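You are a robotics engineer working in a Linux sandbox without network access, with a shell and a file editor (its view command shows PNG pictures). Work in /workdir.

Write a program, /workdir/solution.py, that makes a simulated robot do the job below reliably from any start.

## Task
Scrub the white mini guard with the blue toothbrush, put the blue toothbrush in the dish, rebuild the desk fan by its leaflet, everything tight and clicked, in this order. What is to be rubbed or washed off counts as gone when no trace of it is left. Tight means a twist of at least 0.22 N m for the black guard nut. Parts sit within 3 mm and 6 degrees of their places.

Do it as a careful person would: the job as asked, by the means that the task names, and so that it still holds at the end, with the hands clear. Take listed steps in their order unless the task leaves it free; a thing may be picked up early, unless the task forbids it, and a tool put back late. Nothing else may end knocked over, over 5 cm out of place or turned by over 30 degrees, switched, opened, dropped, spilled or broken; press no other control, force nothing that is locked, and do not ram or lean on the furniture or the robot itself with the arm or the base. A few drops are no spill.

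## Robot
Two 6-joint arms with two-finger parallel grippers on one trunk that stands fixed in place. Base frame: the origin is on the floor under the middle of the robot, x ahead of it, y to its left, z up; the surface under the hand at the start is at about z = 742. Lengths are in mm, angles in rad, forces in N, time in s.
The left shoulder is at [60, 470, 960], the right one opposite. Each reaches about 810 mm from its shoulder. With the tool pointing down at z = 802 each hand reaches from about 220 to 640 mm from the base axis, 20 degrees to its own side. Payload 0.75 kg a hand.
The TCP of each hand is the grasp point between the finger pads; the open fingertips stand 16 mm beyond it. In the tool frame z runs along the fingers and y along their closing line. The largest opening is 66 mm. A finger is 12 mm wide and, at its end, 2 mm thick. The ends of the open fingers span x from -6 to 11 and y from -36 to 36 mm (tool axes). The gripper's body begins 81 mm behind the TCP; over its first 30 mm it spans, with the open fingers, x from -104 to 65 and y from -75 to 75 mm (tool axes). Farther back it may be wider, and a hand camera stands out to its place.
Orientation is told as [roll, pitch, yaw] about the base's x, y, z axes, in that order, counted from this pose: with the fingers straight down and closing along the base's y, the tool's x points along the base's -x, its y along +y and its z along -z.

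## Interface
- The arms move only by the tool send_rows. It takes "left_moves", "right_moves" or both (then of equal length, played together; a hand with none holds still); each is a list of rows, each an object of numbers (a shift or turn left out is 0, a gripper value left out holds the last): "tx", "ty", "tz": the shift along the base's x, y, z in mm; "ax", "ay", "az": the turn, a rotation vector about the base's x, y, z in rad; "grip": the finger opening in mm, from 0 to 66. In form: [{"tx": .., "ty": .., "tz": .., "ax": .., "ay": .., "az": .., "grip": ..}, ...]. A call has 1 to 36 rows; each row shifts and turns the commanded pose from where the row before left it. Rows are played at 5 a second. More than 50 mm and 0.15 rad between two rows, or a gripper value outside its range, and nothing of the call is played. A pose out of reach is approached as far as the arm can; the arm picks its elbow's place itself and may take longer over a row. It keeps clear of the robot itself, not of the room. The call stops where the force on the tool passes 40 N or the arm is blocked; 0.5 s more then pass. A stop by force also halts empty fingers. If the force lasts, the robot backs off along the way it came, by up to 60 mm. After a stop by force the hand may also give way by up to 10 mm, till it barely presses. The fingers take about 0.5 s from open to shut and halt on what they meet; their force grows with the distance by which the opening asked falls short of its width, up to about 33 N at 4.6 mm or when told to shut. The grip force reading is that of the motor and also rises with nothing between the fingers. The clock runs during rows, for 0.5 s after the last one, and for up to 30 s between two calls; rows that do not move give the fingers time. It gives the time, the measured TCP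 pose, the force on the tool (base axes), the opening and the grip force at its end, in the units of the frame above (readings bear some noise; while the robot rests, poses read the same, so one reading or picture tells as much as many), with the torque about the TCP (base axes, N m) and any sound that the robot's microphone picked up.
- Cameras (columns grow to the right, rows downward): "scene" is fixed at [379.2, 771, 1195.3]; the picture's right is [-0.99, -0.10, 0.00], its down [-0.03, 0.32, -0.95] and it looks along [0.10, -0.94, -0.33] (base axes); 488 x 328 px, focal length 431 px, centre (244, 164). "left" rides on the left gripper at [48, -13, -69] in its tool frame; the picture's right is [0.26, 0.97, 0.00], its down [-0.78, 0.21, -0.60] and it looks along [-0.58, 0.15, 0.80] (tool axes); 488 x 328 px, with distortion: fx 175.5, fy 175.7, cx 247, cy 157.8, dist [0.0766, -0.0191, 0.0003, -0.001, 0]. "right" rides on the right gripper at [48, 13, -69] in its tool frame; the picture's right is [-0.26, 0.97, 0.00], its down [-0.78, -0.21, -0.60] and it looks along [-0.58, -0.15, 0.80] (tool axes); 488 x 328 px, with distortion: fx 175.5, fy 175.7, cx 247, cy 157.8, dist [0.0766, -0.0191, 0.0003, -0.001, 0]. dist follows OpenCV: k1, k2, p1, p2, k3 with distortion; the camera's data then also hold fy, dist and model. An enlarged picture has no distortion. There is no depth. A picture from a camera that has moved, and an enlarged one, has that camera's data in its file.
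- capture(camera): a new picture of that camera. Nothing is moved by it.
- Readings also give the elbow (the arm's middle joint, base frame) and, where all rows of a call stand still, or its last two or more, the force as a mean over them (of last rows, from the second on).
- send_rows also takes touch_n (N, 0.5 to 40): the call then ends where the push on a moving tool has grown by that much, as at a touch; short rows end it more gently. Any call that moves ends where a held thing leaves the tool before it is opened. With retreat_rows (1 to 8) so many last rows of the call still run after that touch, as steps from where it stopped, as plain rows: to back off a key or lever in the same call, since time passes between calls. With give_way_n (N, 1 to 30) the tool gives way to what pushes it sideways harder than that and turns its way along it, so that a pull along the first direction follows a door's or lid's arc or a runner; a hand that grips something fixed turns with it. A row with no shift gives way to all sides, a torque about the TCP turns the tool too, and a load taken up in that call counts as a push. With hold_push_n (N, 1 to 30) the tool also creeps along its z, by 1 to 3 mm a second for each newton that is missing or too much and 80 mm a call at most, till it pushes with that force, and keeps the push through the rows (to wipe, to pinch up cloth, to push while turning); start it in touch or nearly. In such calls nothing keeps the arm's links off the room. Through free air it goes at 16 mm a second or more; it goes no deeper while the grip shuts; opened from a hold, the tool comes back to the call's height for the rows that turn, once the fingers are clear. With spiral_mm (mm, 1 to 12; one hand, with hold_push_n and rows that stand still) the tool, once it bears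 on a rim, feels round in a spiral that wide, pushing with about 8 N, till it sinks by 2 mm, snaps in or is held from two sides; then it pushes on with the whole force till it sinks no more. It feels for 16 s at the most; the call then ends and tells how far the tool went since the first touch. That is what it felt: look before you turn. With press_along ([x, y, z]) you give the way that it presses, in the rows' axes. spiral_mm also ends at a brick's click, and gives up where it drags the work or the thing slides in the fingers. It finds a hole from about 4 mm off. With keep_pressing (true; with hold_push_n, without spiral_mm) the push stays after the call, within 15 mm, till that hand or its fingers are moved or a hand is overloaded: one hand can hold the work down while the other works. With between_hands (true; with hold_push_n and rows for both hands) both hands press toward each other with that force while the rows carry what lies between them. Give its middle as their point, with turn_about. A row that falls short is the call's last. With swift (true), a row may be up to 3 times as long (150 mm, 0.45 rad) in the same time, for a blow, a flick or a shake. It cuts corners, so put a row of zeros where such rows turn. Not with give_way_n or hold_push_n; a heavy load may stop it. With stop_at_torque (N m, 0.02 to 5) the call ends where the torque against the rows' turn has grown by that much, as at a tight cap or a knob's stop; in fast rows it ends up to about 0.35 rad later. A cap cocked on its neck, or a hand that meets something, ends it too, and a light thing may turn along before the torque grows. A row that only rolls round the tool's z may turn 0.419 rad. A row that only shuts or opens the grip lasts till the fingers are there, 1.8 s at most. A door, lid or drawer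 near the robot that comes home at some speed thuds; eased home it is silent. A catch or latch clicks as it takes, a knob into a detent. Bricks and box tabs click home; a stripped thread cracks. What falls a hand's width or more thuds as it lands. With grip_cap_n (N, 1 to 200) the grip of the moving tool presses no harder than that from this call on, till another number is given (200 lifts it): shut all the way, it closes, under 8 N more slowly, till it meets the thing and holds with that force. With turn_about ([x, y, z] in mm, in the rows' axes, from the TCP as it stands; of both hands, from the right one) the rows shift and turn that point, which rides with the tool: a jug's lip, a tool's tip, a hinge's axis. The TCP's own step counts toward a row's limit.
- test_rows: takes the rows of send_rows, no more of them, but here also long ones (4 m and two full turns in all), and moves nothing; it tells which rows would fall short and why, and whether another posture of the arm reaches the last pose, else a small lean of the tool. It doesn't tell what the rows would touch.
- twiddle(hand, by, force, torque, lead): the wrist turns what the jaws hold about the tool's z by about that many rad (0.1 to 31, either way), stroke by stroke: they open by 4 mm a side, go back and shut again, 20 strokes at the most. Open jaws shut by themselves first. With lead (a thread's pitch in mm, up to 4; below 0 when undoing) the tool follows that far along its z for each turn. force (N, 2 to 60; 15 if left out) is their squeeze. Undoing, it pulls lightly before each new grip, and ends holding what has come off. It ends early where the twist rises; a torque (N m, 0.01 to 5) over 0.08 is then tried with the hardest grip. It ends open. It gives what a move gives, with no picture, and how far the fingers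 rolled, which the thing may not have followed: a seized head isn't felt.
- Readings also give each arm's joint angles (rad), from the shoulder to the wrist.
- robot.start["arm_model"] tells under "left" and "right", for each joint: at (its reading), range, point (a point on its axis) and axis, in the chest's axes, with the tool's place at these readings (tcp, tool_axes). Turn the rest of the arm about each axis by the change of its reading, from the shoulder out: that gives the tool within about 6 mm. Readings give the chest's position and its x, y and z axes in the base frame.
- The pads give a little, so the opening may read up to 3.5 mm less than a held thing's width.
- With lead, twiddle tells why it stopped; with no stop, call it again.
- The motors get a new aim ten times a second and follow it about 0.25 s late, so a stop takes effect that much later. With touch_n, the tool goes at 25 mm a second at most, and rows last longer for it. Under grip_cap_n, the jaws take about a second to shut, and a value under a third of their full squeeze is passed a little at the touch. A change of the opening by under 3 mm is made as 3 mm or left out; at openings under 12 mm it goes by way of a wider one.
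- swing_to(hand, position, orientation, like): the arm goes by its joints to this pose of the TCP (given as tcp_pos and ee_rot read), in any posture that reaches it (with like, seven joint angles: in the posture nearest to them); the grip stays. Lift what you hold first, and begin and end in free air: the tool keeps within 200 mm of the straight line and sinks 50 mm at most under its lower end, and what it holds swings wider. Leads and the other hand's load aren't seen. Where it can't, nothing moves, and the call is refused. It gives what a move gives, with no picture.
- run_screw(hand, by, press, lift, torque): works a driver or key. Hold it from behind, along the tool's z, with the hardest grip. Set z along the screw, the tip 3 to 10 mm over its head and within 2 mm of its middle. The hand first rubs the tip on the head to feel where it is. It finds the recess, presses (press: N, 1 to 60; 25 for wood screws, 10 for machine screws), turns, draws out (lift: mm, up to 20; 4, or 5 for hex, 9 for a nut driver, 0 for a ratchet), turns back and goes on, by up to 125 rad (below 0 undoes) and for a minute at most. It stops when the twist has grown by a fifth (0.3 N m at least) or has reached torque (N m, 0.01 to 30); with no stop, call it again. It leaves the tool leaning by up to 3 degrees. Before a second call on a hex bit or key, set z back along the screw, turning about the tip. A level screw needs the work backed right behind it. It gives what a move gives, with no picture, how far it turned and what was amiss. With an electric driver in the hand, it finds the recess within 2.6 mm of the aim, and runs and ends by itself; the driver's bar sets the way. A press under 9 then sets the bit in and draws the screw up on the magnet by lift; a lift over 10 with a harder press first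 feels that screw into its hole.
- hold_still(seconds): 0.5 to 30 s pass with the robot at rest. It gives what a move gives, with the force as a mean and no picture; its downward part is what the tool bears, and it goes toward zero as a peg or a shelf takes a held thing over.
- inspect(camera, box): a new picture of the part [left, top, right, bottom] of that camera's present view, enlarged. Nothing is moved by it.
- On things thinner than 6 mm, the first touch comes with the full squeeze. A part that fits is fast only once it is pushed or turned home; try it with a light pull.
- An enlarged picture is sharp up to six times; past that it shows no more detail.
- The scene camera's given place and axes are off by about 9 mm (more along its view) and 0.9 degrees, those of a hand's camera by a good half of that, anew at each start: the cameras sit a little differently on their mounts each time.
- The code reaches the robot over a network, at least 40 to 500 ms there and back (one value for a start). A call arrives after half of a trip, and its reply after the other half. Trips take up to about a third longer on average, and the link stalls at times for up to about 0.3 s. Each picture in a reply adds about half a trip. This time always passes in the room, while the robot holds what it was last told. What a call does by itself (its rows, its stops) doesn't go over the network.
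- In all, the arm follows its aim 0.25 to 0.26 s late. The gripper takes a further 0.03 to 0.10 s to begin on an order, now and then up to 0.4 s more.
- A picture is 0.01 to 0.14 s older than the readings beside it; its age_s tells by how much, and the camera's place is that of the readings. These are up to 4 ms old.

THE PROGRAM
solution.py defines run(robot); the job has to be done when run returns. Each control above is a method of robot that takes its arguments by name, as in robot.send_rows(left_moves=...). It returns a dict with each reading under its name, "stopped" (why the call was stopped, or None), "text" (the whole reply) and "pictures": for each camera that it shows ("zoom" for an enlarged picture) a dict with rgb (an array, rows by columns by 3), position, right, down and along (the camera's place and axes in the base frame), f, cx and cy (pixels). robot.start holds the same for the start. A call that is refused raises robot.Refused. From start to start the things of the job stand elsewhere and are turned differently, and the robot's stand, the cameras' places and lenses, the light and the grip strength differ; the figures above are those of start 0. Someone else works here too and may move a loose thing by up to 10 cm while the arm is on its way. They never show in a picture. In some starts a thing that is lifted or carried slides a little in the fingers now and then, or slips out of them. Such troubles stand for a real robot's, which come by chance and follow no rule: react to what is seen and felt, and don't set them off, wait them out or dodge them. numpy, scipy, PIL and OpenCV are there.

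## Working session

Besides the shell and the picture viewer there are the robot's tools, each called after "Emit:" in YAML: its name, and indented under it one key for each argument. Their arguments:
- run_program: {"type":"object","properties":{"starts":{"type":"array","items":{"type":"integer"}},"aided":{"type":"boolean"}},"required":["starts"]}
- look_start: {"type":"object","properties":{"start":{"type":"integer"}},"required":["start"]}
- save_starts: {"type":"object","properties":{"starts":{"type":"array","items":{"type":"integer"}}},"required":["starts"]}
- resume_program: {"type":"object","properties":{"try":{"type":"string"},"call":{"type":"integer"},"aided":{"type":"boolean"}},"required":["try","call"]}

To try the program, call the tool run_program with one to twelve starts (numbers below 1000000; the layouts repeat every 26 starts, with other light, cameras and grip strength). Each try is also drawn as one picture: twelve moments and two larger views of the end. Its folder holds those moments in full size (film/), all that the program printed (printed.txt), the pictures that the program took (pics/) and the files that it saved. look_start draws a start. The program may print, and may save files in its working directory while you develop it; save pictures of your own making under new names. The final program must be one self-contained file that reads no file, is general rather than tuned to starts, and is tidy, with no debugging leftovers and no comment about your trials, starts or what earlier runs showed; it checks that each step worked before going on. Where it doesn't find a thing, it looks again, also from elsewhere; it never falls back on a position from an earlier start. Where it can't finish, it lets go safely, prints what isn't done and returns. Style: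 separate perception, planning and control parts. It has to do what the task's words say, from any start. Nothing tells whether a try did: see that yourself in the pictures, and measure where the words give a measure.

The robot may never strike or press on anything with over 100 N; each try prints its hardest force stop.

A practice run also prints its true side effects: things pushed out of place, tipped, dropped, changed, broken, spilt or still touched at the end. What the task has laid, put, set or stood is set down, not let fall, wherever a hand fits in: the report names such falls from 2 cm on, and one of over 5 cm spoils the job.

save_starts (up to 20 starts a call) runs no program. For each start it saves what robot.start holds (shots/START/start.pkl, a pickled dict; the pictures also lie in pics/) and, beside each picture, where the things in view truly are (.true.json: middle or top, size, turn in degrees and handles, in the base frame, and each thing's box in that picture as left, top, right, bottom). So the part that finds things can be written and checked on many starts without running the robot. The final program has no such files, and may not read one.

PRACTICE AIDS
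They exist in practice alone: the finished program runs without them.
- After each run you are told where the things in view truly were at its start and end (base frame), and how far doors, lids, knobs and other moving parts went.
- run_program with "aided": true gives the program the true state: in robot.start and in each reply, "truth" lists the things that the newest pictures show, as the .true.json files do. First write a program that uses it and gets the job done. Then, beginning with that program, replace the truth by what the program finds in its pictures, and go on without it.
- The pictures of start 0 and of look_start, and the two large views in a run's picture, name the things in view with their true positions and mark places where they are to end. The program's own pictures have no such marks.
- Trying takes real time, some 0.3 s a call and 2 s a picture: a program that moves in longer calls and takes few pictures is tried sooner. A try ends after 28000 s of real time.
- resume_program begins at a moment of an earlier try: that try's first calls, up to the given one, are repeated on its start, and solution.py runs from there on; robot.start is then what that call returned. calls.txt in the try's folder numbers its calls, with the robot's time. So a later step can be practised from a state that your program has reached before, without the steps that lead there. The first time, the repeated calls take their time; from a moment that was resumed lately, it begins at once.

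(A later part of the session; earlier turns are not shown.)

```bash
cd /workdir && cat src/70_hands.py; cat dev/an70.py dev/e3.py dev/e1.py; cat dev/spy.py
```

```text
# ======================================================================
# Control: looking at things and handling them
# ======================================================================

class Lost(Trouble):
    """A thing is not where it was last seen."""

    def __init__(self, thing):
        super().__init__(f"the {thing.part.name} is not where it was")
        thing.lost, thing.mounted = True, False


class Askew(Trouble):
    """A held thing can't be made out where the fingers should have it."""


# The left camera's place, the point that it looks at and the hand's yaw; the right arm mirrors them.
SURVEY = [((300, 200, 1090), (430, 0), 1.1), ((450, 330, 1060), (480, 100), 0.8), ((240, 300, 1050), (560, 150), 0.5),
          ((330, 230, 1150), (620, -40), 0.2), ((470, 220, 1080), (620, 200), 0.0), ((250, 220, 1040), (400, -60), -0.2),
          ((330, 400, 1080), (500, 80), -0.5), ((260, 330, 1140), (560, -20), -0.8), ((500, 330, 1060), (560, 0), -1.1),
          ((380, 260, 1050), (400, 200), -1.4), ((300, 420, 1100), (560, 200), -1.6), ((520, 300, 1120), (420, -20), -1.9),
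          ((400, 330, 1060), (330, 40), -2.3), ((460, 280, 1100), (520, 120), -2.7)]
BRUSH_PARKING = pose(tool_rotation(0.5), [300, -270, 990])


def survey_pose(kin, eye, target, yaw):
    mirror = np.array([1, -kin.sign, 1])
    R = tool_rotation(-yaw * kin.sign)
    looks, wanted = R @ unit([-0.3, -0.1 * kin.sign, 0.96]), unit(mirror * (np.r_[target, 750] - eye))
    R = rot(unit(np.cross(looks, wanted)) * math.acos(looks @ wanted)) @ R
    return pose(R, mirror * eye - R @ kin.nominal_mount[:3, 3])


class Hands:
    """What both arms can do with the things on the bench."""

    def __init__(self, robot):
        self.link = Link(robot)
        self.arms = {side: Arm(self.link, side) for side in SIDES}
        self.bench = Bench()
        self.planner = Planner(self.bench, {side: arm.kin for side, arm in self.arms.items()})
        self.survey_shifts = itertools.cycle((0, 40, 80))

    def other(self, arm):
        return next(a for a in self.arms.values() if a is not arm)

    def obstacles(self, arm):
        """The solids that an arm has to keep clear of, the other hand among them."""
        other = self.other(arm)
        hand = [solid(z - 20, z + 20, x, y, r=20) for x, y, z in apply(other.pose, hand_points(round(other.opening))[::2])]
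        return np.vstack([self.bench.solids(arm.load, other.load), hand])

    def travel(self, arm, goal):
        legs = route(arm.kin, arm.pose, goal, arm.points, self.obstacles(arm), self.bench.floor(goal[:3, 3]))
        for leg in legs:
            arm.follow(leg, 24 if arm.load else 34)
            if arm.adrift or leg is legs[-1]:
                arm.come_to_rest()

    def park(self, arm):
        goal = BRUSH_PARKING if arm.load is self.bench.brush and arm.side == "right" else arm.parking
        if norm(difference(arm.pose, goal)[:3]) > 40:
            self.travel(arm, goal)

    def use(self, side):
        """An arm, once the other one is out of its way."""
        self.park(self.other(self.arms[side]))
        return self.arms[side]

    def holder(self, thing):
        return next((arm for arm in self.arms.values() if arm.load is thing), None)

    # ---- looking

    def survey(self):
        """Wide and narrow views of the whole bench from every empty hand, from other places than last time."""
        arms, wide, narrow = [arm for arm in self.arms.values() if arm.load is None], [], []
        shift = next(self.survey_shifts)
        for arm in arms:
            if arm.opening < 60:
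                arm.set_fingers(66)
        for eye, target, yaw in SURVEY:
            ways = {arm: arm.kin.joints(survey_pose(arm.kin, np.add(eye, [0, shift, 0]), target, yaw)) - arm.joints for arm in arms}
            shares = eased(3 + int(max(np.abs(way * [13, 13, 11, 7, 9, 8]).max() for way in ways.values())))
            self.link.play({arm: arm.aims(arm.joints + np.outer(shares, way)) for arm, way in ways.items()}, rest=2)
            wide += [arm.picture() for arm in arms]
            narrow += [arm.enlarged(Arm.STEADY_BOX) for arm in arms]
        for arm in arms:
            self.park(arm)
        return wide, narrow

    def get_bearings(self):
        """Calibrates the arms and finds the things."""
        for arm in self.arms.values():
            arm.anchor()
        wide, narrow = self.survey()
        if calibrate(narrow, [arm.kin for arm in self.arms.values()]) > 1.5:
            raise Trouble("the pictures of the hands' cameras do not agree")
        for view in wide:
            view.place()
        if missing := self.bench.take_stock(wide, narrow):
            raise Trouble("not found: " + ", ".join(thing.part.name for thing in missing))
        self.bench.furnish()

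    def face(self, arm, target, distance, turn=0.0, lean=0.0, aim=0.13):
        self.travel(arm, vantage(arm.kin, target, distance, arm.points, self.obstacles(arm), turn, lean, aim))

    @staticmethod
    def glance(arm, thing):
        return arm.close_up(thing.middle, thing.part.radius + 16)

    @staticmethod
    def match(thing, views, freedom, reach=10.0):
        """Corrects a thing's pose by these views of it."""
        fit = thing.part.fit_near(thing.pose, views, freedom, reach)
        if thing.part.rating(fit) < GOOD_FIT:
            raise Lost(thing)
        thing.pose = fit.pose

    def two_views(self, arm, thing):
        """Close views from two sides; a leaning guard shows its face only from above."""
        views, leaning = [], isinstance(thing.part, Guard) and tilt_of(thing.pose) > 0.4
        for turn in (-0.8, 0.8):
            self.face(arm, thing.middle, 150 + 0.8 * thing.part.radius, turn, 0.0 if leaning else 0.35, 0.2)
            views.append(self.glance(arm, thing))
        return views

    def measure(self, arm, thing, freedom):
        """Corrects a thing's pose by close views from two sides."""
        self.match(thing, self.two_views(arm, thing), freedom)

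    def watcher(self, point):
        """The arm that is best placed to look at a point, with its fingers out of the way."""
        arm = self.use(min(self.arms.values(), key=lambda a: norm(point - a.kin.shoulder)).side)
        if arm.load is None and arm.opening < 60:
            arm.set_fingers(66)
        return arm

    def examine(self, thing, guess):
        """Sees from close by how a thing lies that may have tipped or turned over; tells whether it is there."""
        part, seen = thing.part, dataclasses.replace(thing, pose=guess)
        fit = part.fit_tumbled(guess, self.two_views(self.watcher(seen.middle), seen), self.bench.floor(seen.middle))
        say('   examined',part.name,'%.2f'%part.rating(fit),fit.pose[:3,3],'yaw %.2f roll %.2f tilt %.2f'%(yaw_of(fit.pose),roll_of(fit.pose),tilt_of(fit.pose))) #DEV
        if part.rating(fit) > part.sure_fit:
            thing.pose, thing.lost = self.bench.levelled(part, fit.pose), False
        return not thing.lost

    def look_round(self, centre):
        """Wide and narrow views of the area round a place, and that area."""
        arm, wide, narrow = self.watcher(centre), [], []
        for turn, lean in ((-1.4, 0.1), (-0.6, 0.2), (0.0, -0.1), (0.6, 0.2), (1.4, 0.1)):
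            self.face(arm, centre, 360, turn, lean, 0.33)
            wide.append(arm.picture())
            narrow.append(arm.enlarged(Arm.STEADY_BOX))
        return wide, narrow, centre[:2] + [[-140], [140]]

    def look_all_over(self):
        for arm in self.arms.values():
            self.park(arm)
        return *self.survey(), self.bench.motor.pose[:2, 3] + MAT + [[-60], [60]]

    def search(self, thing):
        """Looks for a lost thing round where it was last seen, then all over the bench."""
        for look in (functools.partial(self.look_round, self.bench.standing(thing.middle)[:3, 3]), self.look_all_over):
            found = self.bench.find_again(thing, *look())
            if found is not None and self.examine(thing, found):
                return
        raise Trouble(f"the {thing.part.name} can't be found")

    def check_grasp(self, arm):
        """Sees how the held thing sits in the fingers by now.

        A hand hides the brush from its own camera, so it shows it to the other one.
        """
        thing, watcher = arm.load, arm
        if thing is self.bench.brush:
            self.park(arm)
            watcher = self.other(arm)
            self.face(watcher, (arm.pose @ inverse(arm.grasp))[:3, 3] + 15 * UP, 380, 0.0, 0.9)
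        thing.pose = arm.pose @ inverse(arm.grasp)
        views = [self.glance(watcher, thing)]
        if watcher is not arm:
            views.append(arm.close_up(apply(thing.pose, BRUSH_HEAD), 30))
        fit = fit_held(thing.part.edges, thing.pose, views, arm.pose)
        if fit.share < GOOD_FIT:
            raise Askew(f"the {thing.part.name} does not sit in the fingers as it should")
        thing.pose, arm.grasp = fit.pose, inverse(fit.pose) @ arm.pose

    # ---- handling

    def take(self, arm, thing, grasp, freedom):
        """Closes in on a thing from just before it, and grips it."""
        arm.reach(backed(thing.pose @ grasp.tool, 16), 12, 1.5)
        self.match(thing, [self.glance(arm, thing)], freedom, 6)
        arm.reach(thing.pose @ grasp.tool, 6, 0.7)
        arm.set_fingers(0)
        missed = apply(inverse(thing.pose @ grasp.tool), arm.pose[:3, 3])
        if arm.opening < 0.5 or abs(arm.opening - thing.part.width) > 3.5:
            arm.set_fingers(thing.part.opening)
            arm.line(backed(arm.pose, 40))
            raise Lost(thing)
        arm.load, arm.grasp = thing, grasp.tool @ pose(p=missed * [1, 0, 1])

    @staticmethod
    def release(arm, place=None):
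        """Lets go of a thing that rests at a known place, or else just where the hand has it."""
        thing = arm.load
        thing.pose = arm.pose @ inverse(arm.grasp) if place is None else place
        arm.relax()
        arm.set_fingers(thing.part.opening)
        arm.load = None
        arm.line(backed(arm.pose, 40))

    def pick(self, thing, leg):
        arm, thing.pose = self.use(leg.side), leg.start
        turn = 0.04 if thing.part.period else 0.001
        arm.set_fingers(thing.part.opening)
        standoffs, solids = [backed(thing.pose @ leg.grasp.tool, way) for way in (55, 42, 30)], self.bench.solids(thing)
        self.travel(arm, min(standoffs, key=lambda T: round(crowding(apply(T, arm.points), solids))))
        self.match(thing, [self.glance(arm, thing)], leeway(5, 0.5, 0.005, turn), 13)
        self.take(arm, thing, leg.grasp, leeway(2, 0.3, 0.003, turn / 4))
        thing.came_from = thing.pose
        arm.line(raised(arm.pose, 3), 3)
        return arm

    def set_down(self, arm, place):
        """Sets the held thing down; if its hold can't be made out, it has to be looked for afterward."""
        thing = arm.load
        if thing is not self.bench.brush:
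            self.travel(arm, raised(place @ arm.grasp, 22))
        try:
            self.check_grasp(arm)
        except Askew:
            thing.lost = True
        if strain(arm.kin, place @ arm.grasp) == math.inf:
            place = self.planner.resting_place(thing, arm.side, arm.grasp)
        self.travel(self.use(arm.side), raised(place @ arm.grasp, 22))
        arm.reach(raised(place @ arm.grasp, 6), 8, 1.5)
        arm.line(raised(place @ arm.grasp, -1.5), 3)
        self.release(arm, place)

    def carry(self, thing, leg):
        self.set_down(self.pick(thing, leg), leg.end)

    def put_back(self, thing):
        """Sets a thing down, if a hand holds it."""
        if arm := self.holder(thing):
            self.set_down(self.use(arm.side), self.planner.resting_place(thing, arm.side, arm.grasp))

    def touch(self, side, place):
        """Lays the tips of the shut fingers on something from above; returns the arm."""
        arm = self.use(side)
        arm.set_fingers(0)
        self.travel(arm, raised(place, 15))
        arm.reach(raised(place, 4), 6)
        arm.line(raised(place, -2), 3)
        return arm

    def turn_in_place(self, arm, turn):
        """Turns a thing that has just been picked up, low over the mat, and goes on holding it down there."""
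        thing = arm.load
        start, end = thing.pose, thing.pose @ turn
        arm.follow([arm.pose] + [raised(T, 9) @ arm.grasp for T in [start] + between(start, end, 10, 0.06)], 18)
        self.check_grasp(arm)
        arm.reach(raised(end @ arm.grasp, 4), 6, 2)
        arm.line(raised(end @ arm.grasp, -2), 3)
        thing.pose = thing.came_from = end

    def fit_on(self, arm, seat, gates):
        """Threads the held part onto its seat, lining it up at each of the heights where something enters it."""
        top = gates[0] + 3
        self.travel(arm, raised(seat @ arm.grasp, top + 10))
        for offset in [np.zeros(3), np.zeros(3), *(1.6 * spokes(5))]:
            arm.settle(raised(seat @ arm.grasp, top + 10), 2)
            self.check_grasp(arm)
            if not self.planner.can_seat(arm.load, arm.side, seat @ arm.grasp, top):
                raise Askew(f"the {arm.load.part.name} has shifted too far in the fingers")
            if self.descend(arm, shifted(seat, offset) @ arm.grasp, gates):
                self.check_grasp(arm)
                if arm.load.pose[2, 3] - seat[2, 3] < 4.6:
                    return
            arm.line(raised(seat @ arm.grasp, top + 10), 6)
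        raise Trouble(f"the {arm.load.part.name} does not go onto its seat")

    @staticmethod
    def descend(arm, goal, gates):
        """Lowers the hand to the goal past each gate, feeling round where it is held up; tells whether it got there."""
        for gate in gates:
            below = raised(goal, gate - 9)
            arm.reach(raised(goal, gate + 3), 6)
            arm.line(below, 3)
            for radius in (1.5, 2.5, None):
                if arm.pose[2, 3] - below[2, 3] < 5:
                    break
                if radius is None:
                    return False
                say('   feel',difference(arm.pose,goal)[:3],arm.reading('ft_force')) #DEV
                arm.circle(raised(below, -1), radius)
        arm.line(raised(goal, -2.5), 4)
        return True

    def recover(self):
        """After trouble: notes what has left the fingers and where a hand was stopped, and lifts the hands clear."""
        for arm in self.arms.values():
            if arm.adrift:
                self.planner.mishaps.append(arm.pose)
            arm.come_to_rest()
            if arm.load is not None:
                arm.load.pose, arm.load.lost = arm.pose @ inverse(arm.grasp), False
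                if arm.has_lost_load:
                    arm.load.lost, arm.load.mounted, arm.load = True, False, None
            if arm.pose[2, 3] < 940:
                arm.line(raised(arm.pose, 15) if arm.load else backed(arm.pose, 40), 8)


from rec import *
import glob,S,time
S.say=lambda *a:print(*a,end='')
for run in ['060_start132','060_start131','062_start173','060_start138']:
    R=Run(run);b=R.bench('clear the small')
    for l in [l for l in open(f'/workdir/runs/{run}/trace.txt') if 'examined orange' in l]:
        n=int(l.split()[0]);V=[R.view(m) for m in [m for m in R.raw if m<=n][-2:]];f=[f for f in R.fits if f[1]==n][0];t=time.time()
        a=CAP.fit_tumbled(f[3],V,b.floor(f[3][:3,3]));s=''
        if tilt_of(a.pose)>.7:
            b.caps[0].pose=a.pose;b.caps[1].pose=None
            try:g=Planner(b,{'left':R.K[-1],'right':R.K[1]}).righting_leg(b.caps[0]);s='%s %.0f tilt %.2f'%(g.side,g.cost,tilt_of(g.end))
            except Trouble as e:s=e
        print(' ',run[9:],n,'%.2f t%.2f az %.2f z %.1f'%(a.share,tilt_of(a.pose),bearing(a.pose[:3,2]),apply(a.pose,8*UP)[2]-b.floor(a.pose[:3,3])),s,'%.0fs'%(time.time()-t))
name,step=job.steps()[0]
(job.bench.white if 'white' in name else job.bench.teal).lost=True
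job.TRIES=3
job.persist(name,step)
h=job.hands;b=job.bench;br=b.brush;arm=job.right
job.TRIES=2
for k,(z,sl) in enumerate(((200,0),(60,.7),(120,-.7))):
    if not job.persist('fetch',job.fetch_brush): raise SystemExit
    P=job.planner.resting_place(br,'right',arm.grasp)
    h.travel(arm,raised(P@brush_roll(sl)@arm.grasp,z));arm.set_fingers(30);br.pose=P;br.lost=True;arm.load=None;say('DROPPED',z,sl,P[:3,3])
job.persist('fetch',job.fetch_brush)
"""dev-only tracing: trace.txt, fit overlays (fits/), views.pkl (jpeg), checkpoints (ck.pkl)"""
import pickle,time,os,sys,glob,json,numpy as np,cv2,math,traceback
np.set_printoptions(precision=1,suppress=True,linewidth=200)
def install(G,resume=None,stop=None,exp=None,troubles=4,drops=None,skip=(),tries=None):
    cv2.setNumThreads(1)
    if isinstance(resume,list): resume=next((r for r in resume if r[0].split('start')[-1]==os.getcwd().split('start')[-1]),None)
    S=dict(n=0,t=0,job=None,fit=0,depth=0);f=open('trace.txt','w',buffering=1);os.makedirs('fits',exist_ok=True);data=open('data.pkl','wb')
    def say(*a): print('%d %.0f'%(S['n'],S['t']),*a,file=f)
    def dump(*a): pickle.dump(a,data);data.flush()
    def pr(*a):
        say('!!',*a);S['tr']=S.get('tr',0)+1
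        if S['tr']>=troubles and not exp: raise SystemExit
    G['print']=pr;G['say']=say
    six=lambda d:' '.join('%.1f'%x for x in d[:3])+' /'+' '.join('%.0f'%(x*1e3) for x in d[3:])
    call0=G['Link'].call
    def call(self,name,**k):
        cut=False
        if drops and name=='send_rows' and S.get('fuse') is not None:
            for h,a in S['job'].hands.arms.items():
                rows=k.get(h+'_moves')
                if rows and a.load and any(x.name=='travel' for x in traceback.extract_stack()):
                    i=S['fuse'];S['fuse']-=len(rows)
                    if i<len(rows):
                        rows=[dict(x) for x in (rows+[{},{}])[:i+3]]+[{'grip':0.},{},{}];rows[i]['grip']=min(66.,a.opening+22);k[h+'_moves']=rows;cut=True;S['fuse']=None
        r=call0(self,name,**k)
        if cut: r['stopped']='TEST DROP: the held thing left the tool'
        S['n']+=1;S['t']=r.get('time',S['t'])
        if r.get('stopped') or r.get('heard'): say('**',name,r.get('stopped'),r.get('heard'))
        if name=='send_rows' and S['job']: dump('rows',S['n'],k,{x:y for x,y in r.items() if x not in('text','pictures','truth')},{h:a.command for h,a in S['job'].hands.arms.items()})
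        return r
    def state(job):
        b=job.bench;ix=lambda t:None if t is None else b.things.index(t)
        return dict(rest=b.brush_rest,things=[{k:v for k,v in t.__dict__.items() if k!='part'} for t in b.things],plane=b.plane,fixtures=b.fixtures,dusty=job.dusty_level,
             gauged={(s,ix(t)):v for (s,t),v in job.gauged.items()},arms={h:(a.kin.joint_error,a.kin.mount_error,a.command,a.lead,ix(a.load),a.grasp) for h,a in job.hands.arms.items()})
    G['Link'].call=call
    v0=G['View'].__init__
    def vinit(self,p,kin,op):
        v0(self,p,kin,op);self.n=S['n'];dump('view',S['n'],dict(p,rgb=cv2.imencode('.png',self.rgb)[1]),kin.sign,op)
    G['View'].__init__=vinit
    fit0=G['fit_edges'];parts=[p for p in G.values() if isinstance(p,G['Part'])]
    def fit(E,T,V,fr,reach=8.):
        r=fit0(E,T,V,fr,reach);nm=next((p.name for p in parts if p.edges is E),'?');who=next(x.name for x in traceback.extract_stack()[-2::-1] if x.name not in('fit_near','match','fit_standing','fit_loosely','fit_held','<genexpr>','<listcomp>'))
        if sys._getframe(1).f_code.co_name=='<genexpr>': return r
        dump('fit',S['n'],nm,T,[v.n for v in V],fr,reach,r.pose,r.share,who)
        if sys._getframe(1).f_code.co_name not in('fit_loosely','fit_held') and who not in('fit_tumbled','fit_fallen','leaning_fits'): say('  fit',nm.split()[0],who,'%.2f/%.1f'%r[1:],'at',r.pose[:3,3],'d',six(G['difference'](r.pose,T)))
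        return r
    G['fit_edges']=fit
    def wrap(owner,name,before=None,after=None):
        g=G[name] if owner is None else getattr(G[owner],name);static=owner and isinstance(G[owner].__dict__[name],staticmethod)
        def w(*a,**k):
            if before: before(*a,**k)
            n=S['n'];r=g(*a,**k);S['used']=S['n']-n
            if after: after(r,*a,**k)
            return r
        if owner is None: G[name]=w
        else: setattr(G[owner],name,staticmethod(w) if static else w)
    def cal(r,V,K): say('cal %.2f'%r,*[np.r_[k.joint_error*1e3,k.mount_error[:3]] for k in K]);dump('cal',[(k.sign,k.joint_error,k.mount_error) for k in K])
    wrap(None,'calibrate',after=cal)
    wrap(None,'fit_held',after=lambda r,E,T,*a:say('  held',next(p.name for p in parts if p.edges is E).split()[0],'%.2f'%r.share,'at',r.pose[:3,3],'d',six(G['difference'](r.pose,T))))
    wrap(None,'dustiness',after=lambda r,*a:say('  dust',''.join('?' if x!=x else '%x'%min(15,round(x*100)) for x in r)))
    wrap('Hands','pick',lambda s,t,l:say('pick',t.part.name,l.side,'cost %.0f lean %.2f'%(l.cost,math.acos(-(l.start@l.grasp.tool)[2,2])),l.start[:3,3],'->',l.end[:3,3]))
    def fuse(s,t,l):
        S['fuse']=None;rng=S.setdefault('rng',np.random.default_rng(int(os.getcwd().split('start')[-1])));done=S.setdefault('dropped',[])
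        if drops and t not in done:
            done.append(t)
            if rng.random()<drops.get(t.part.name.split()[0],0): S['fuse']=int(rng.integers(3,19))
    wrap('Hands','pick',fuse)
    wrap('Hands','take',after=lambda r,s,a,*x:say('  took',a.opening))
    for n in('set_down','touch','turn_in_place','search','recover','fit_on'): wrap('Hands',n,lambda *a,n=n,**k:say(n))
    wrap('Hands','descend',after=lambda r,a,g,*x:say('  descend',r,six(G['difference'](a.pose,g)),a.reading('ft_force')))
    wrap('Arm','settle',after=lambda r,a,T,tol=.6,tries=8:tol<1 and say('  settle',S['used'],six(G['difference'](a.pose,T))))
    wrap('Arm','relax',lambda a:say('  relax',sys._getframe(2).f_code.co_name,a.pose[:3,3],a.reading('ft_force'),a.reading('moment')[2]))
    def ck(job,name,step):
        say('=====',name,'cpu %.0f'%time.process_time());dump('ck',S['n'],S['t'],name,state(job))
        if stop and stop in name: raise SystemExit
    wrap('Job','persist',ck)
    def run(robot):
        if resume:
            D=records(resume[0]);c=[d for d in D if d[0]=='ck' and resume[1] in d[3]][0];st=c[4];S['n']=c[1]
            robot.start['pictures']=[d for d in D if d[0]=='start'][0][1]
        dump('start',robot.start['pictures'])
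        job=S['job']=G['Job'](robot)
        if resume:
            b=job.bench;b.plane,b.fixtures,job.dusty_level=st['plane'],st['fixtures'],st['dusty']
            for t,d in zip(b.things,st['things']): t.__dict__.update(d)
            b.brush_rest=st.get('rest',b.brush.pose)
            job.gauged={(s,b.things[i]):v for (s,i),v in st['gauged'].items()}
            for h,a in job.hands.arms.items():
                a.kin.joint_error,a.kin.mount_error,a.command,a.lead,i,a.grasp=st['arms'][h];a.load=None if i is None else b.things[i]
            cal(0,0,[a.kin for a in job.hands.arms.values()]);steps=job.steps();i=[n for n,_ in steps].index(c[3]);job.steps=lambda:steps[i:];job.left.pause();[a.anchor() for a in job.hands.arms.values()]
        if skip: st0=[x for x in job.steps() if not any(w in x[0] for w in skip)];job.steps=lambda:st0
        if tries: job.TRIES=tries
        try:
            if exp: exec(compile(open('/workdir/dev/'+exp).read(),exp,'exec'),dict(G,job=job,S=S,D=D if resume else None,six=six))
            else: job.run()
        except SystemExit: pass
        except Exception: say('CRASH',traceback.format_exc(-3));print('CRASH')
    G['run']=run
def records(run):
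    f=open(glob.glob(f'/workdir/runs/{run}*/data.pkl')[0] if not os.path.exists(f'/workdir/runs/{run}') else f'/workdir/runs/{run}/data.pkl','rb');D=[]
    while True:
        try: D.append(pickle.load(f))
        except Exception: return D
```

```bash
cd /workdir && cat src/50_plan.py
```

```text
# ======================================================================
# Planning: postures and routes
# ======================================================================

class Trouble(Exception):
    """A step did not go as planned; it may be tried again."""


REACH = 596.0
ROUTE_MARGIN = 22.0


@functools.lru_cache(maxsize=None)
def hand_points(opening):
    """Points on the gripper's surface, in the tool frame."""
    points = [(x, s * (opening / 2 + y), z) for s in BOTH
              for z, back, front, thick in ((16, -3, 8, 2), (8, -6, 10, 6), (0, -9, 13, 10), (-20, -17, 19, 16), (-44, -27, 27, 24))
              for x, y in ((back, 0), (front, 0), (back / 2, thick), (front / 2, thick))]
    points += [(x, y, -75) for x in (-18, 0, 18) for y in (-75, -55, -35, 35, 55, 75)]
    points += [(x, y, -95) for x in (-30, 30) for y in (-75, -45, -15, 15, 45, 75)]
    points += [(x, y, z) for x, z in ((50, -68), (65, -79), (-52, -92), (-70, -92), (-88, -92), (-106, -92)) for y in (-24, -8, 8, 24)]
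    points += [(x, y, z) for x, z in ((65, -95), (-114, -135)) for y in (-24, 0, 24)]
    return np.vstack([points] + [38 * spokes(6) + z * UP for z in (-130, -175, -225)])


def strain(kin, T):
    """How awkward a tool pose is for an arm; infinite if the arm can't take it."""
    stretch = math.hypot(*kin.wrist(T))
    if stretch > REACH + 4:
        return math.inf
    q = kin.joints(T)
    q[5] -= kin.joint_error[5]
    wrist_bend = q[4] * (1.0 if abs(q[3]) < math.pi / 2 else abs(math.sin(q[3])))
    if (q < kin.LOW).any() or (q > kin.HIGH).any() or wrist_bend < kin.LOW[4]:
        return math.inf
    excess = np.maximum(0, [(stretch - 550) / 28, (stretch - 593) / 2.5, (q[1] - 1.15) / 0.015, (0.5 - wrist_bend) / 0.2,
                            (abs(q[5]) - 2.85) / 0.12])
    return excess @ excess + 0.15 * (q[3] ** 2 + q[5] ** 2)


def crowding(points, solids, wanted=12.0):
    """A cost that grows as the points come nearer to the solids than is wanted."""
    return float(((np.maximum(0, wanted - gaps(points, solids)) / wanted) ** 3).sum()) * 12


def posture_cost(kin, T, opening, solids, floor):
    """The cost of bringing the hand to T along its fingers and of lifting it from there."""
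    if (cost := strain(kin, T)) == math.inf or (cost := max(cost, strain(kin, raised(T, 25)))) == math.inf:
        return math.inf
    points = apply(T, hand_points(opening))
    fingers = hand_points(opening)[:, 2] > -50
    if points[fingers, 2].min() < floor + 1 or points[~fingers, 2].min() < floor + 12:
        return math.inf
    tight = crowding(np.vstack([points, points - 30 * T[:3, 2]]), solids)
    return math.inf if tight > 12 and gaps(points, solids).min() < -0.5 else cost + tight


def within_reach(kin, T, slack=0.5):
    """T, drawn in level toward the shoulder if the arm is too short for it, and tilted if the wrist can't bend so far."""
    wrist = kin.wrist(T)
    share = math.sqrt(max(0.0, (REACH + slack) ** 2 - wrist[2] ** 2)) / norm(wrist[:2])
    q = kin.joints(shifted(T, wrist * [1, 1, 0] * min(0.0, share - 1)))
    q[4] = min(q[4], kin.HIGH[4] + 0.02)
    return kin.forward(q)


def vertical(kin, T, z):
    """Poses from T up to the height z."""
    return [within_reach(kin, P) for P in [T] + between(T, raised(T, max(0.0, z - T[2, 3])), 10, 1)]


def sweep(kin, A, B):
    """Poses from A to B that keep a held thing level if the wrist allows it, whichever way it has to turn."""
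    def split(T):
        M = T[:3, :3] @ TOOL_DOWN
        yaw = math.atan2(M[1, 0] - M[0, 1], M[0, 0] + M[1, 1])
        return np.r_[T[:3, 3], rotvec(rot_z(-yaw) @ M), yaw]

    def poses(turn):
        count = 2 + int(max(norm(b[:3] - a[:3]) / 14, norm(b[3:6] - a[3:6]) / 0.05, abs(turn) / 0.1))
        return [within_reach(kin, pose(rot_z(v[6]) @ rot(v[3:6]) @ TOOL_DOWN, v[:3]))
                for v in np.linspace(a, np.r_[b[:6], a[6] + turn], count)]

    a, b = split(A), split(B)
    short = wrap(b[6] - a[6])
    for turn in (short, short - math.copysign(2 * math.pi, short)):
        path = poses(turn)
        q = np.array([kin.joints(T) for T in path])
        if np.abs(np.diff(q, axis=0)).max() < 0.8 and np.abs(q[:, 3::2]).max() <= max(2.95, np.abs(q[[0, -1], 3::2]).max()):
            return path
    return [kin.forward(angles) for angles in np.linspace(kin.joints(A), kin.joints(B), 50)]


def way_out(kin, T, points, solids):
    """The pose beside T, or T itself, from which the hand can rise most freely."""
    def cost(shift):
        start = within_reach(kin, shifted(T, shift))
        path = between(T, start, 8, 1) + vertical(kin, start, TABLE_Z + 230)[1:]
        return 0.02 * norm(shift) + sum(crowding(apply(P, points), solids, min(18.0, 6 + norm((P - T)[:3, 3]) / 8)) for P in path)

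    room = np.array([gaps(apply(P, points), solids) for P in vertical(kin, T, TABLE_Z + 230)])
    if (room > np.minimum(room[0] - 1, 10)).all():
        return T
    solids = solids[room.min(0) < 140]
    shifts = [np.zeros(3)] + [d * way + rise * UP for way in spokes(12)
                              for d, rise in ((15, 3), (35, 3), (60, 3), (30, 30), (60, 45), (90, 30), (90, 60), (125, 60))]
    return within_reach(kin, shifted(T, min(shifts, key=cost)))


def route(kin, start, goal, points, solids, floor):
    """Legs of poses that take these points of the tool from start to goal, no higher than need be."""
    ends = [way_out(kin, T, points, solids) for T in (start, goal)]
    solids = np.vstack([solids, block((0, 1500), (-1500, 1500), floor)])
    best, legs = -math.inf, None
    for z in np.arange(min(start[2, 3], goal[2, 3], 1090), 1100, 15):
        up, down = (vertical(kin, T, z) for T in ends)
        across = sweep(kin, up[-1], down[-1])
        room = gaps(np.vstack([apply(T, points) for T in across]), solids).min()
        if room > best + 1:
            best, legs = room, [[start, up[0]], up, across, down[::-1], [down[0], goal]]
        if room >= ROUTE_MARGIN:
            break
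    if best < 3:
        raise Trouble("there is no free way for the hand")
    return [leg for leg in legs if not is_near(leg[0], leg[-1], 0.5)]


def vantage(kin, target, distance, points, solids, turn=0.0, lean=0.0, aim=0.13):
    """A free tool pose from which the hand's camera sees the target, about as turned and leaning as asked."""
    def view_from(yaw, slant, far):
        R = tool_rotation(bearing(target - kin.shoulder) + yaw, slant)
        return pose(R, target - R @ (kin.mount[:3, 3] + far * unit([-aim, -0.04 * kin.sign, 1])))

    def cost(choice):
        T = view_from(*choice)
        away = 12 * (choice[0] - turn) ** 2 + 25 * (choice[1] - lean) ** 2 + (choice[2] - distance) / 12
        return away + strain(kin, T) + 4 * crowding(apply(T, points), solids, 35.0)

    choice = min(itertools.product((turn, turn * 0.6, turn * 0.3), np.arange(-0.1, 1.0, 0.1),
                                   distance + np.array([0, 30, 70, 120])), key=cost)
    return within_reach(kin, view_from(*choice))


# ======================================================================
# Planning: which hand takes what, how, and by way of where
# ======================================================================

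Hold = collections.namedtuple("Hold", "cost pose roll")
Leg = collections.namedtuple("Leg", "cost side grasp start end")
Stroke = collections.namedtuple("Stroke", "cost ends hand handle")


def alike(part, T, count):
    """The poses in which a part lies just as it does at T; so many if it is round."""
    return [T @ pose(rot_z(turn)) for turn in np.arange(0, 2 * math.pi - 0.01, part.period or 2 * math.pi / count)]


def least(holds):
    return min((hold.cost for hold in holds.values()), default=math.inf)


class Planner:
    FERRY_COST = 7.0

    def __init__(self, bench, kins):
        self.bench, self.kins = bench, kins
        self.mishaps = []

    def wariness(self, T):
        """A cost for tool poses like those in which a hand has run into something."""
        offs = [difference(T, mishap) for mishap in self.mishaps if norm((T - mishap)[:3, 3]) < 70]
        return sum(25 * max(0.0, 1 - norm(off[3:]) / 0.8) for off in offs)

    def holds(self, part, T, solids, yaws=60, sides=SIDES):
        """The best hold on a part lying at T, for each hand and grasp that has one."""
        found, poses, floor = {}, alike(part, T, yaws), self.bench.floor(T[:3, 3])
        solids = solids[gaps(apply(T, [50 * UP]), solids) < 160 + part.radius]
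        for side in sides:
            for index, grasp in enumerate(part.grasps):
                costs = [posture_cost(self.kins[side], P @ grasp.tool, part.opening, solids, floor) + self.wariness(P @ grasp.tool)
                         for P in poses]
                if min(costs) < math.inf:
                    P = poses[int(np.argmin(costs))]
                    found[side, index] = Hold(min(costs) + grasp.cost / 2, P, self.kins[side].joints(P @ grasp.tool)[5])
        return found

    @staticmethod
    def best_leg(part, taking, leaving):
        """The best carry between two sets of holds; a leaning hand swings wide when it rolls."""
        best = Leg(math.inf, None, None, None, None)
        for side, index in taking.keys() & leaving.keys():
            first, last, grasp = taking[side, index], leaving[side, index], part.grasps[index]
            cost = first.cost + last.cost + 15 * norm(grasp.tool[:2, 2]) ** 2 * max(0.0, abs(first.roll - last.roll) - 2.2) ** 2
            best = min(best, Leg(cost, side, grasp, first.pose, last.pose), key=lambda leg: leg.cost)
        return best

    def spots(self, part, solids):
        """Free places on the mat for a part, well apart, each with its cost."""
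        corner, points, found = self.bench.motor.pose[:2, 3] + MAT + [[35, 20], [-110, -20]], outline(part.solids), []
        for yaw in np.arange(0, part.period or 0.1, math.pi / 6):
            poses = [self.bench.standing(p, yaw) @ part.lying for p in itertools.product(*(np.arange(a, b, 16) for a, b in corner.T))]
            room = np.array([gaps(apply(T, points), solids).min() for T in poses])
            chosen = []
            for i in np.argsort(-room):
                if room[i] > 9 and all(norm(poses[i][:2, 3] - T[:2, 3]) > 35 for T, _ in chosen):
                    chosen.append((poses[i], 25 / room[i]))
            found += chosen
        return found

    def by_way_of_mat(self, thing, seat, solids, later):
        """The best leg to a place on the mat, costed with the leg that goes on from there among `later` solids."""
        part = thing.part
        taking, seating = self.holds(part, thing.pose, solids), self.holds(part, seat, later, sides=part.hands)
        best = self.best_leg(part, {}, {})
        for spot, cost in self.spots(part, later):
            onward = self.holds(part, spot, later, 16)
            cost += self.FERRY_COST + min(self.best_leg(part, onward, seating).cost,
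                                          math.inf if later is solids else least(onward) + 2 * self.FERRY_COST)
            if cost < best.cost:
                leg = self.best_leg(part, taking, onward if later is solids else self.holds(part, spot, solids, 16))
                best = min(best, leg._replace(cost=leg.cost + cost), key=lambda leg: leg.cost)
        return best

    def next_leg(self, thing, seat):
        """The next carry that brings a thing toward its seat, and whether it ends there."""
        part, solids = thing.part, self.bench.solids(thing)
        direct = self.best_leg(part, self.holds(part, thing.pose, solids), self.holds(part, seat, solids, sides=part.hands))
        if direct.cost > self.FERRY_COST + 3:
            ferry = self.by_way_of_mat(thing, seat, solids, solids)
            if ferry.cost < direct.cost:
                return ferry, False
        if direct.cost == math.inf:
            raise Trouble(f"no hand can bring the {part.name} to its place")
        return direct, True

    def clearing_leg(self, thing, seat, cover):
        """A carry that takes a thing out from where `cover` will overhang it; None if it can stay."""
        solids = self.bench.solids(thing)
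        later = np.vstack([solids, cover])
        now, then = (least(self.holds(thing.part, thing.pose, s)) for s in (solids, later))
        above = apply(thing.pose, np.outer(np.arange(0, 200, 10), UP))
        if then < now + 3 and gaps(above, cover).min() > thing.part.radius + 20:
            return None
        leg = self.by_way_of_mat(thing, seat, solids, later)
        return leg if leg.cost < math.inf else None

    def resting_place(self, thing, side, held):
        """Where a hand can best set down a thing as it holds it now, so that it is easy to take again."""
        part, solids = thing.part, self.bench.solids(thing)

        def cost(T):
            return posture_cost(self.kins[side], T @ held, part.opening, solids, self.bench.floor(T[:3, 3]))

        if part is not BRUSH and tilt_of(thing.came_from) < 0.05 and cost(thing.came_from) < 8:
            return thing.came_from
        options = [(extra + least(self.holds(part, spot, solids, 12, part.hands)), min(alike(part, spot, 12), key=cost))
                   for spot, extra in self.spots(part, solids)]
        lowest, place = min(((extra + cost(T), T) for extra, T in options), key=lambda o: o[0], default=(math.inf, None))
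        return place if lowest < math.inf else thing.came_from

    def can_seat(self, thing, side, T, rise):
        """Whether a hand that holds a thing reaches the tool pose T from above, and is free there."""
        free = gaps(apply(T, hand_points(thing.part.width)), self.bench.solids(thing)).min() > -2
        return free and max(norm(self.kins[side].wrist(P)) for P in (T, raised(T, rise))) < REACH + 7

    def best_touch(self, thing, poses):
        """The hand and the one of these tool poses with which shut fingers best touch a thing; None if there is none."""
        solids, options = self.bench.solids(thing), list(itertools.product(SIDES, poses))
        costs = [10 * norm(T[:2, 2]) ** 2 + posture_cost(self.kins[side], raised(T, 8), 0, solids, TABLE_Z) for side, T in options]
        return options[int(np.argmin(costs))] if min(costs) < math.inf else None

    def pressing_touch(self, thing):
        top = apply(thing.pose, thing.part.height * UP)
        return self.best_touch(thing, [fingertip(top, lean, yaw) for lean in np.arange(0, 0.8, 0.1) for yaw in np.arange(-3, 3, 0.25)])

    def righting_leg(self, cap):
        """A carry that stands a fallen cap up, or else lays it on its side so that the next one can."""
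        solids, options = self.bench.solids(cap), []

        def holds(T):
            return self.holds(FALLEN_CAP, T, solids, 2 if abs(T[2, 2]) < 0.8 else 24)

        taking = holds(cap.pose)
        for spot, cost in self.spots(CAP, solids)[:10]:
            standing = holds(spot)
            options.append((cost, self.best_leg(FALLEN_CAP, taking, standing)))
            for lying in (holds(spot @ tipped_cap(bearing(way), math.pi / 2)) for way in spokes(12)):
                onward = 2 * self.FERRY_COST + self.best_leg(FALLEN_CAP, lying, standing).cost
                options.append((cost + onward, self.best_leg(FALLEN_CAP, taking, lying)))
        extra, leg = min(options, key=lambda option: option[0] + option[1].cost)
        if extra + leg.cost == math.inf:
            raise Trouble("no hand can get at the fallen rim cap")
        return leg

    def rescuing_leg(self):
        """A carry by the handle that brings the brush, however it lies, toward its rest.

        There its head hangs free and rolls it onto its bristles; the hand slants to give that a start.
        """
        brush, options = self.bench.brush, []
        roll = round(roll_of(brush.pose) / (math.pi / 2)) * math.pi / 2
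        by_handle = dataclasses.replace(brush, part=rolled_brush(roll))
        for way, slant in itertools.product(BOTH if abs(roll) > 3 else [np.sign(roll)], (0.8, 0.6, 0.3) if roll else [0.0]):
            with contextlib.suppress(Trouble):
                seat = self.bench.brush_rest @ pose(p=[0, -6 * way, 2]) @ brush_roll(roll - way * slant, HANDLE_AXIS)
                leg, _ = self.next_leg(by_handle, seat)
                options.append(leg._replace(cost=leg.cost + 100 * max(0.0, 0.4 + abs(roll) / 8 - slant)))
        if not options:
            raise Trouble("no hand can get at the toothbrush")
        return min(options, key=lambda leg: leg.cost)

    def scrubbing_leg(self):
        """A carry of the white guard to where it can be turned and both hands reach it well; None if it can stay."""
        guard, solids = self.bench.white, self.bench.solids(self.bench.white, self.bench.brush)
        swept = np.vstack([outline(WHITE_GUARD.solids[:5]), 123 * spokes(40) + 33 * UP])

        def cost(T):
            left, right = (norm((T[:3, 3] - kin.shoulder)[:2]) for kin in self.kins.values())
            excess = np.maximum(0, [left - 510, right - 660, 370 - T[0, 3], 2 * min(400 - T[0, 3], left - 445)])
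            return 2 * crowding(apply(T, swept), solids, 30.0) + excess @ excess / 25 ** 2

        spots = [self.bench.standing(p, yaw_of(guard.pose)) for p in itertools.product(range(320, 520, 10), range(0, 280, 10))]
        spot = min(spots, key=cost)
        if cost(guard.pose) < cost(spot) + 1.5:
            return None
        leg = self.best_leg(WHITE_GUARD, *(self.holds(WHITE_GUARD, T, solids) for T in (guard.pose, spot)))
        return leg if leg.cost < math.inf else None

    def strokes(self, place, spot, held):
        """The ways, best first, for the right hand to brush a spot on the white guard with only the bristles touching.

        They run toward the shoulder and away from it, since the arm gives way sideways.
        """
        kin, middle = self.kins["right"], apply(place, 53.5 * heading(spot) + 3.5 * UP)
        solids = np.vstack([self.bench.solids(self.bench.brush, self.bench.white), placed(WHITE_GUARD.solids[2:], place)])
        solids = solids[gaps(middle[None], solids) < 200]
        shapes = apply(held, hand_points(BRUSH.width)), outline(BRUSH.solids[:-1])
        homeward, found = bearing(kin.shoulder - middle), []
        for turn, tilt in itertools.product(np.arange(-1, 1.1, 0.25), np.arange(0.3, 0.8, 0.08)):
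            R = rot_z(homeward + turn) @ rot_y(tilt)
            ends = [pose(R, middle + 12 * s * heading(homeward) - R @ BRISTLE_TIP) for s in BOTH]
            cost = strain(kin, ends[1] @ held) + 15 * (tilt - 0.45) ** 2
            if cost < 10:
                hand, handle = (np.vstack([apply(T, points) for T in ends]) for points in shapes)
                cost += 2 * crowding(handle, solids, 18.0) + 2 * crowding(hand, solids, 8.0)
                found.append(Stroke(cost, ends, np.vstack([hand, hand + 50 * UP]), np.vstack([handle, handle + 50 * UP])))
        return sorted((stroke for stroke in found if stroke.cost < 10), key=lambda stroke: stroke.cost)

    def scrubbing_hold(self, held, spots):
        """How the left hand is to grip and turn the white guard, and the strokes for which it then leaves room.

        Clockwise turns are preferred, so that one hold after another brings all spots round.
        """
        guard, kin = self.bench.white, self.kins["left"]
        solids, floor = self.bench.solids(guard, self.bench.brush), self.bench.floor(guard.middle)
        places = {step: guard.pose @ pose(rot_z(step * math.pi / 8)) for step in range(-7, 3)}
        ways = functools.cache(lambda step, spot: self.strokes(places[step], spot, held))
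        options = []
        for half, grasp, steps in itertools.product((0, math.pi), WHITE_GUARD.grasps, (range(0, -8, -1), range(3))):
            grasp = grasp._replace(tool=pose(rot_z(half)) @ grasp.tool)
            tool, worst = guard.pose @ grasp.tool, 0.0
            for step in steps:
                before, tool = kin.joints(tool), places[step] @ grasp.tool
                worst = max(worst, posture_cost(kin, tool, WHITE_GUARD.opening, solids, floor))
                if worst > 10 or abs(kin.joints(tool)[5]) > 2.8 or np.abs(kin.joints(tool) - before).max() > 1.5:
                    break
                holder = apply(tool, hand_points(2))
                free = [next((way for way in ways(step, spot) if cdist(holder, way.handle).min() > 30
                              and cdist(holder, way.hand).min() > 44), None) for spot in spots]
                strokes = [way for way in free if way is not None]
                cost = worst + grasp.cost + 2 * step + sum(way.cost - 16 for way in strokes)
                options.append((Leg(cost, "left", grasp, guard.pose, places[step]), strokes))
        if not options:
            raise Trouble("the left hand can't hold the white guard")
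        return min(options, key=lambda option: option[0].cost)
```

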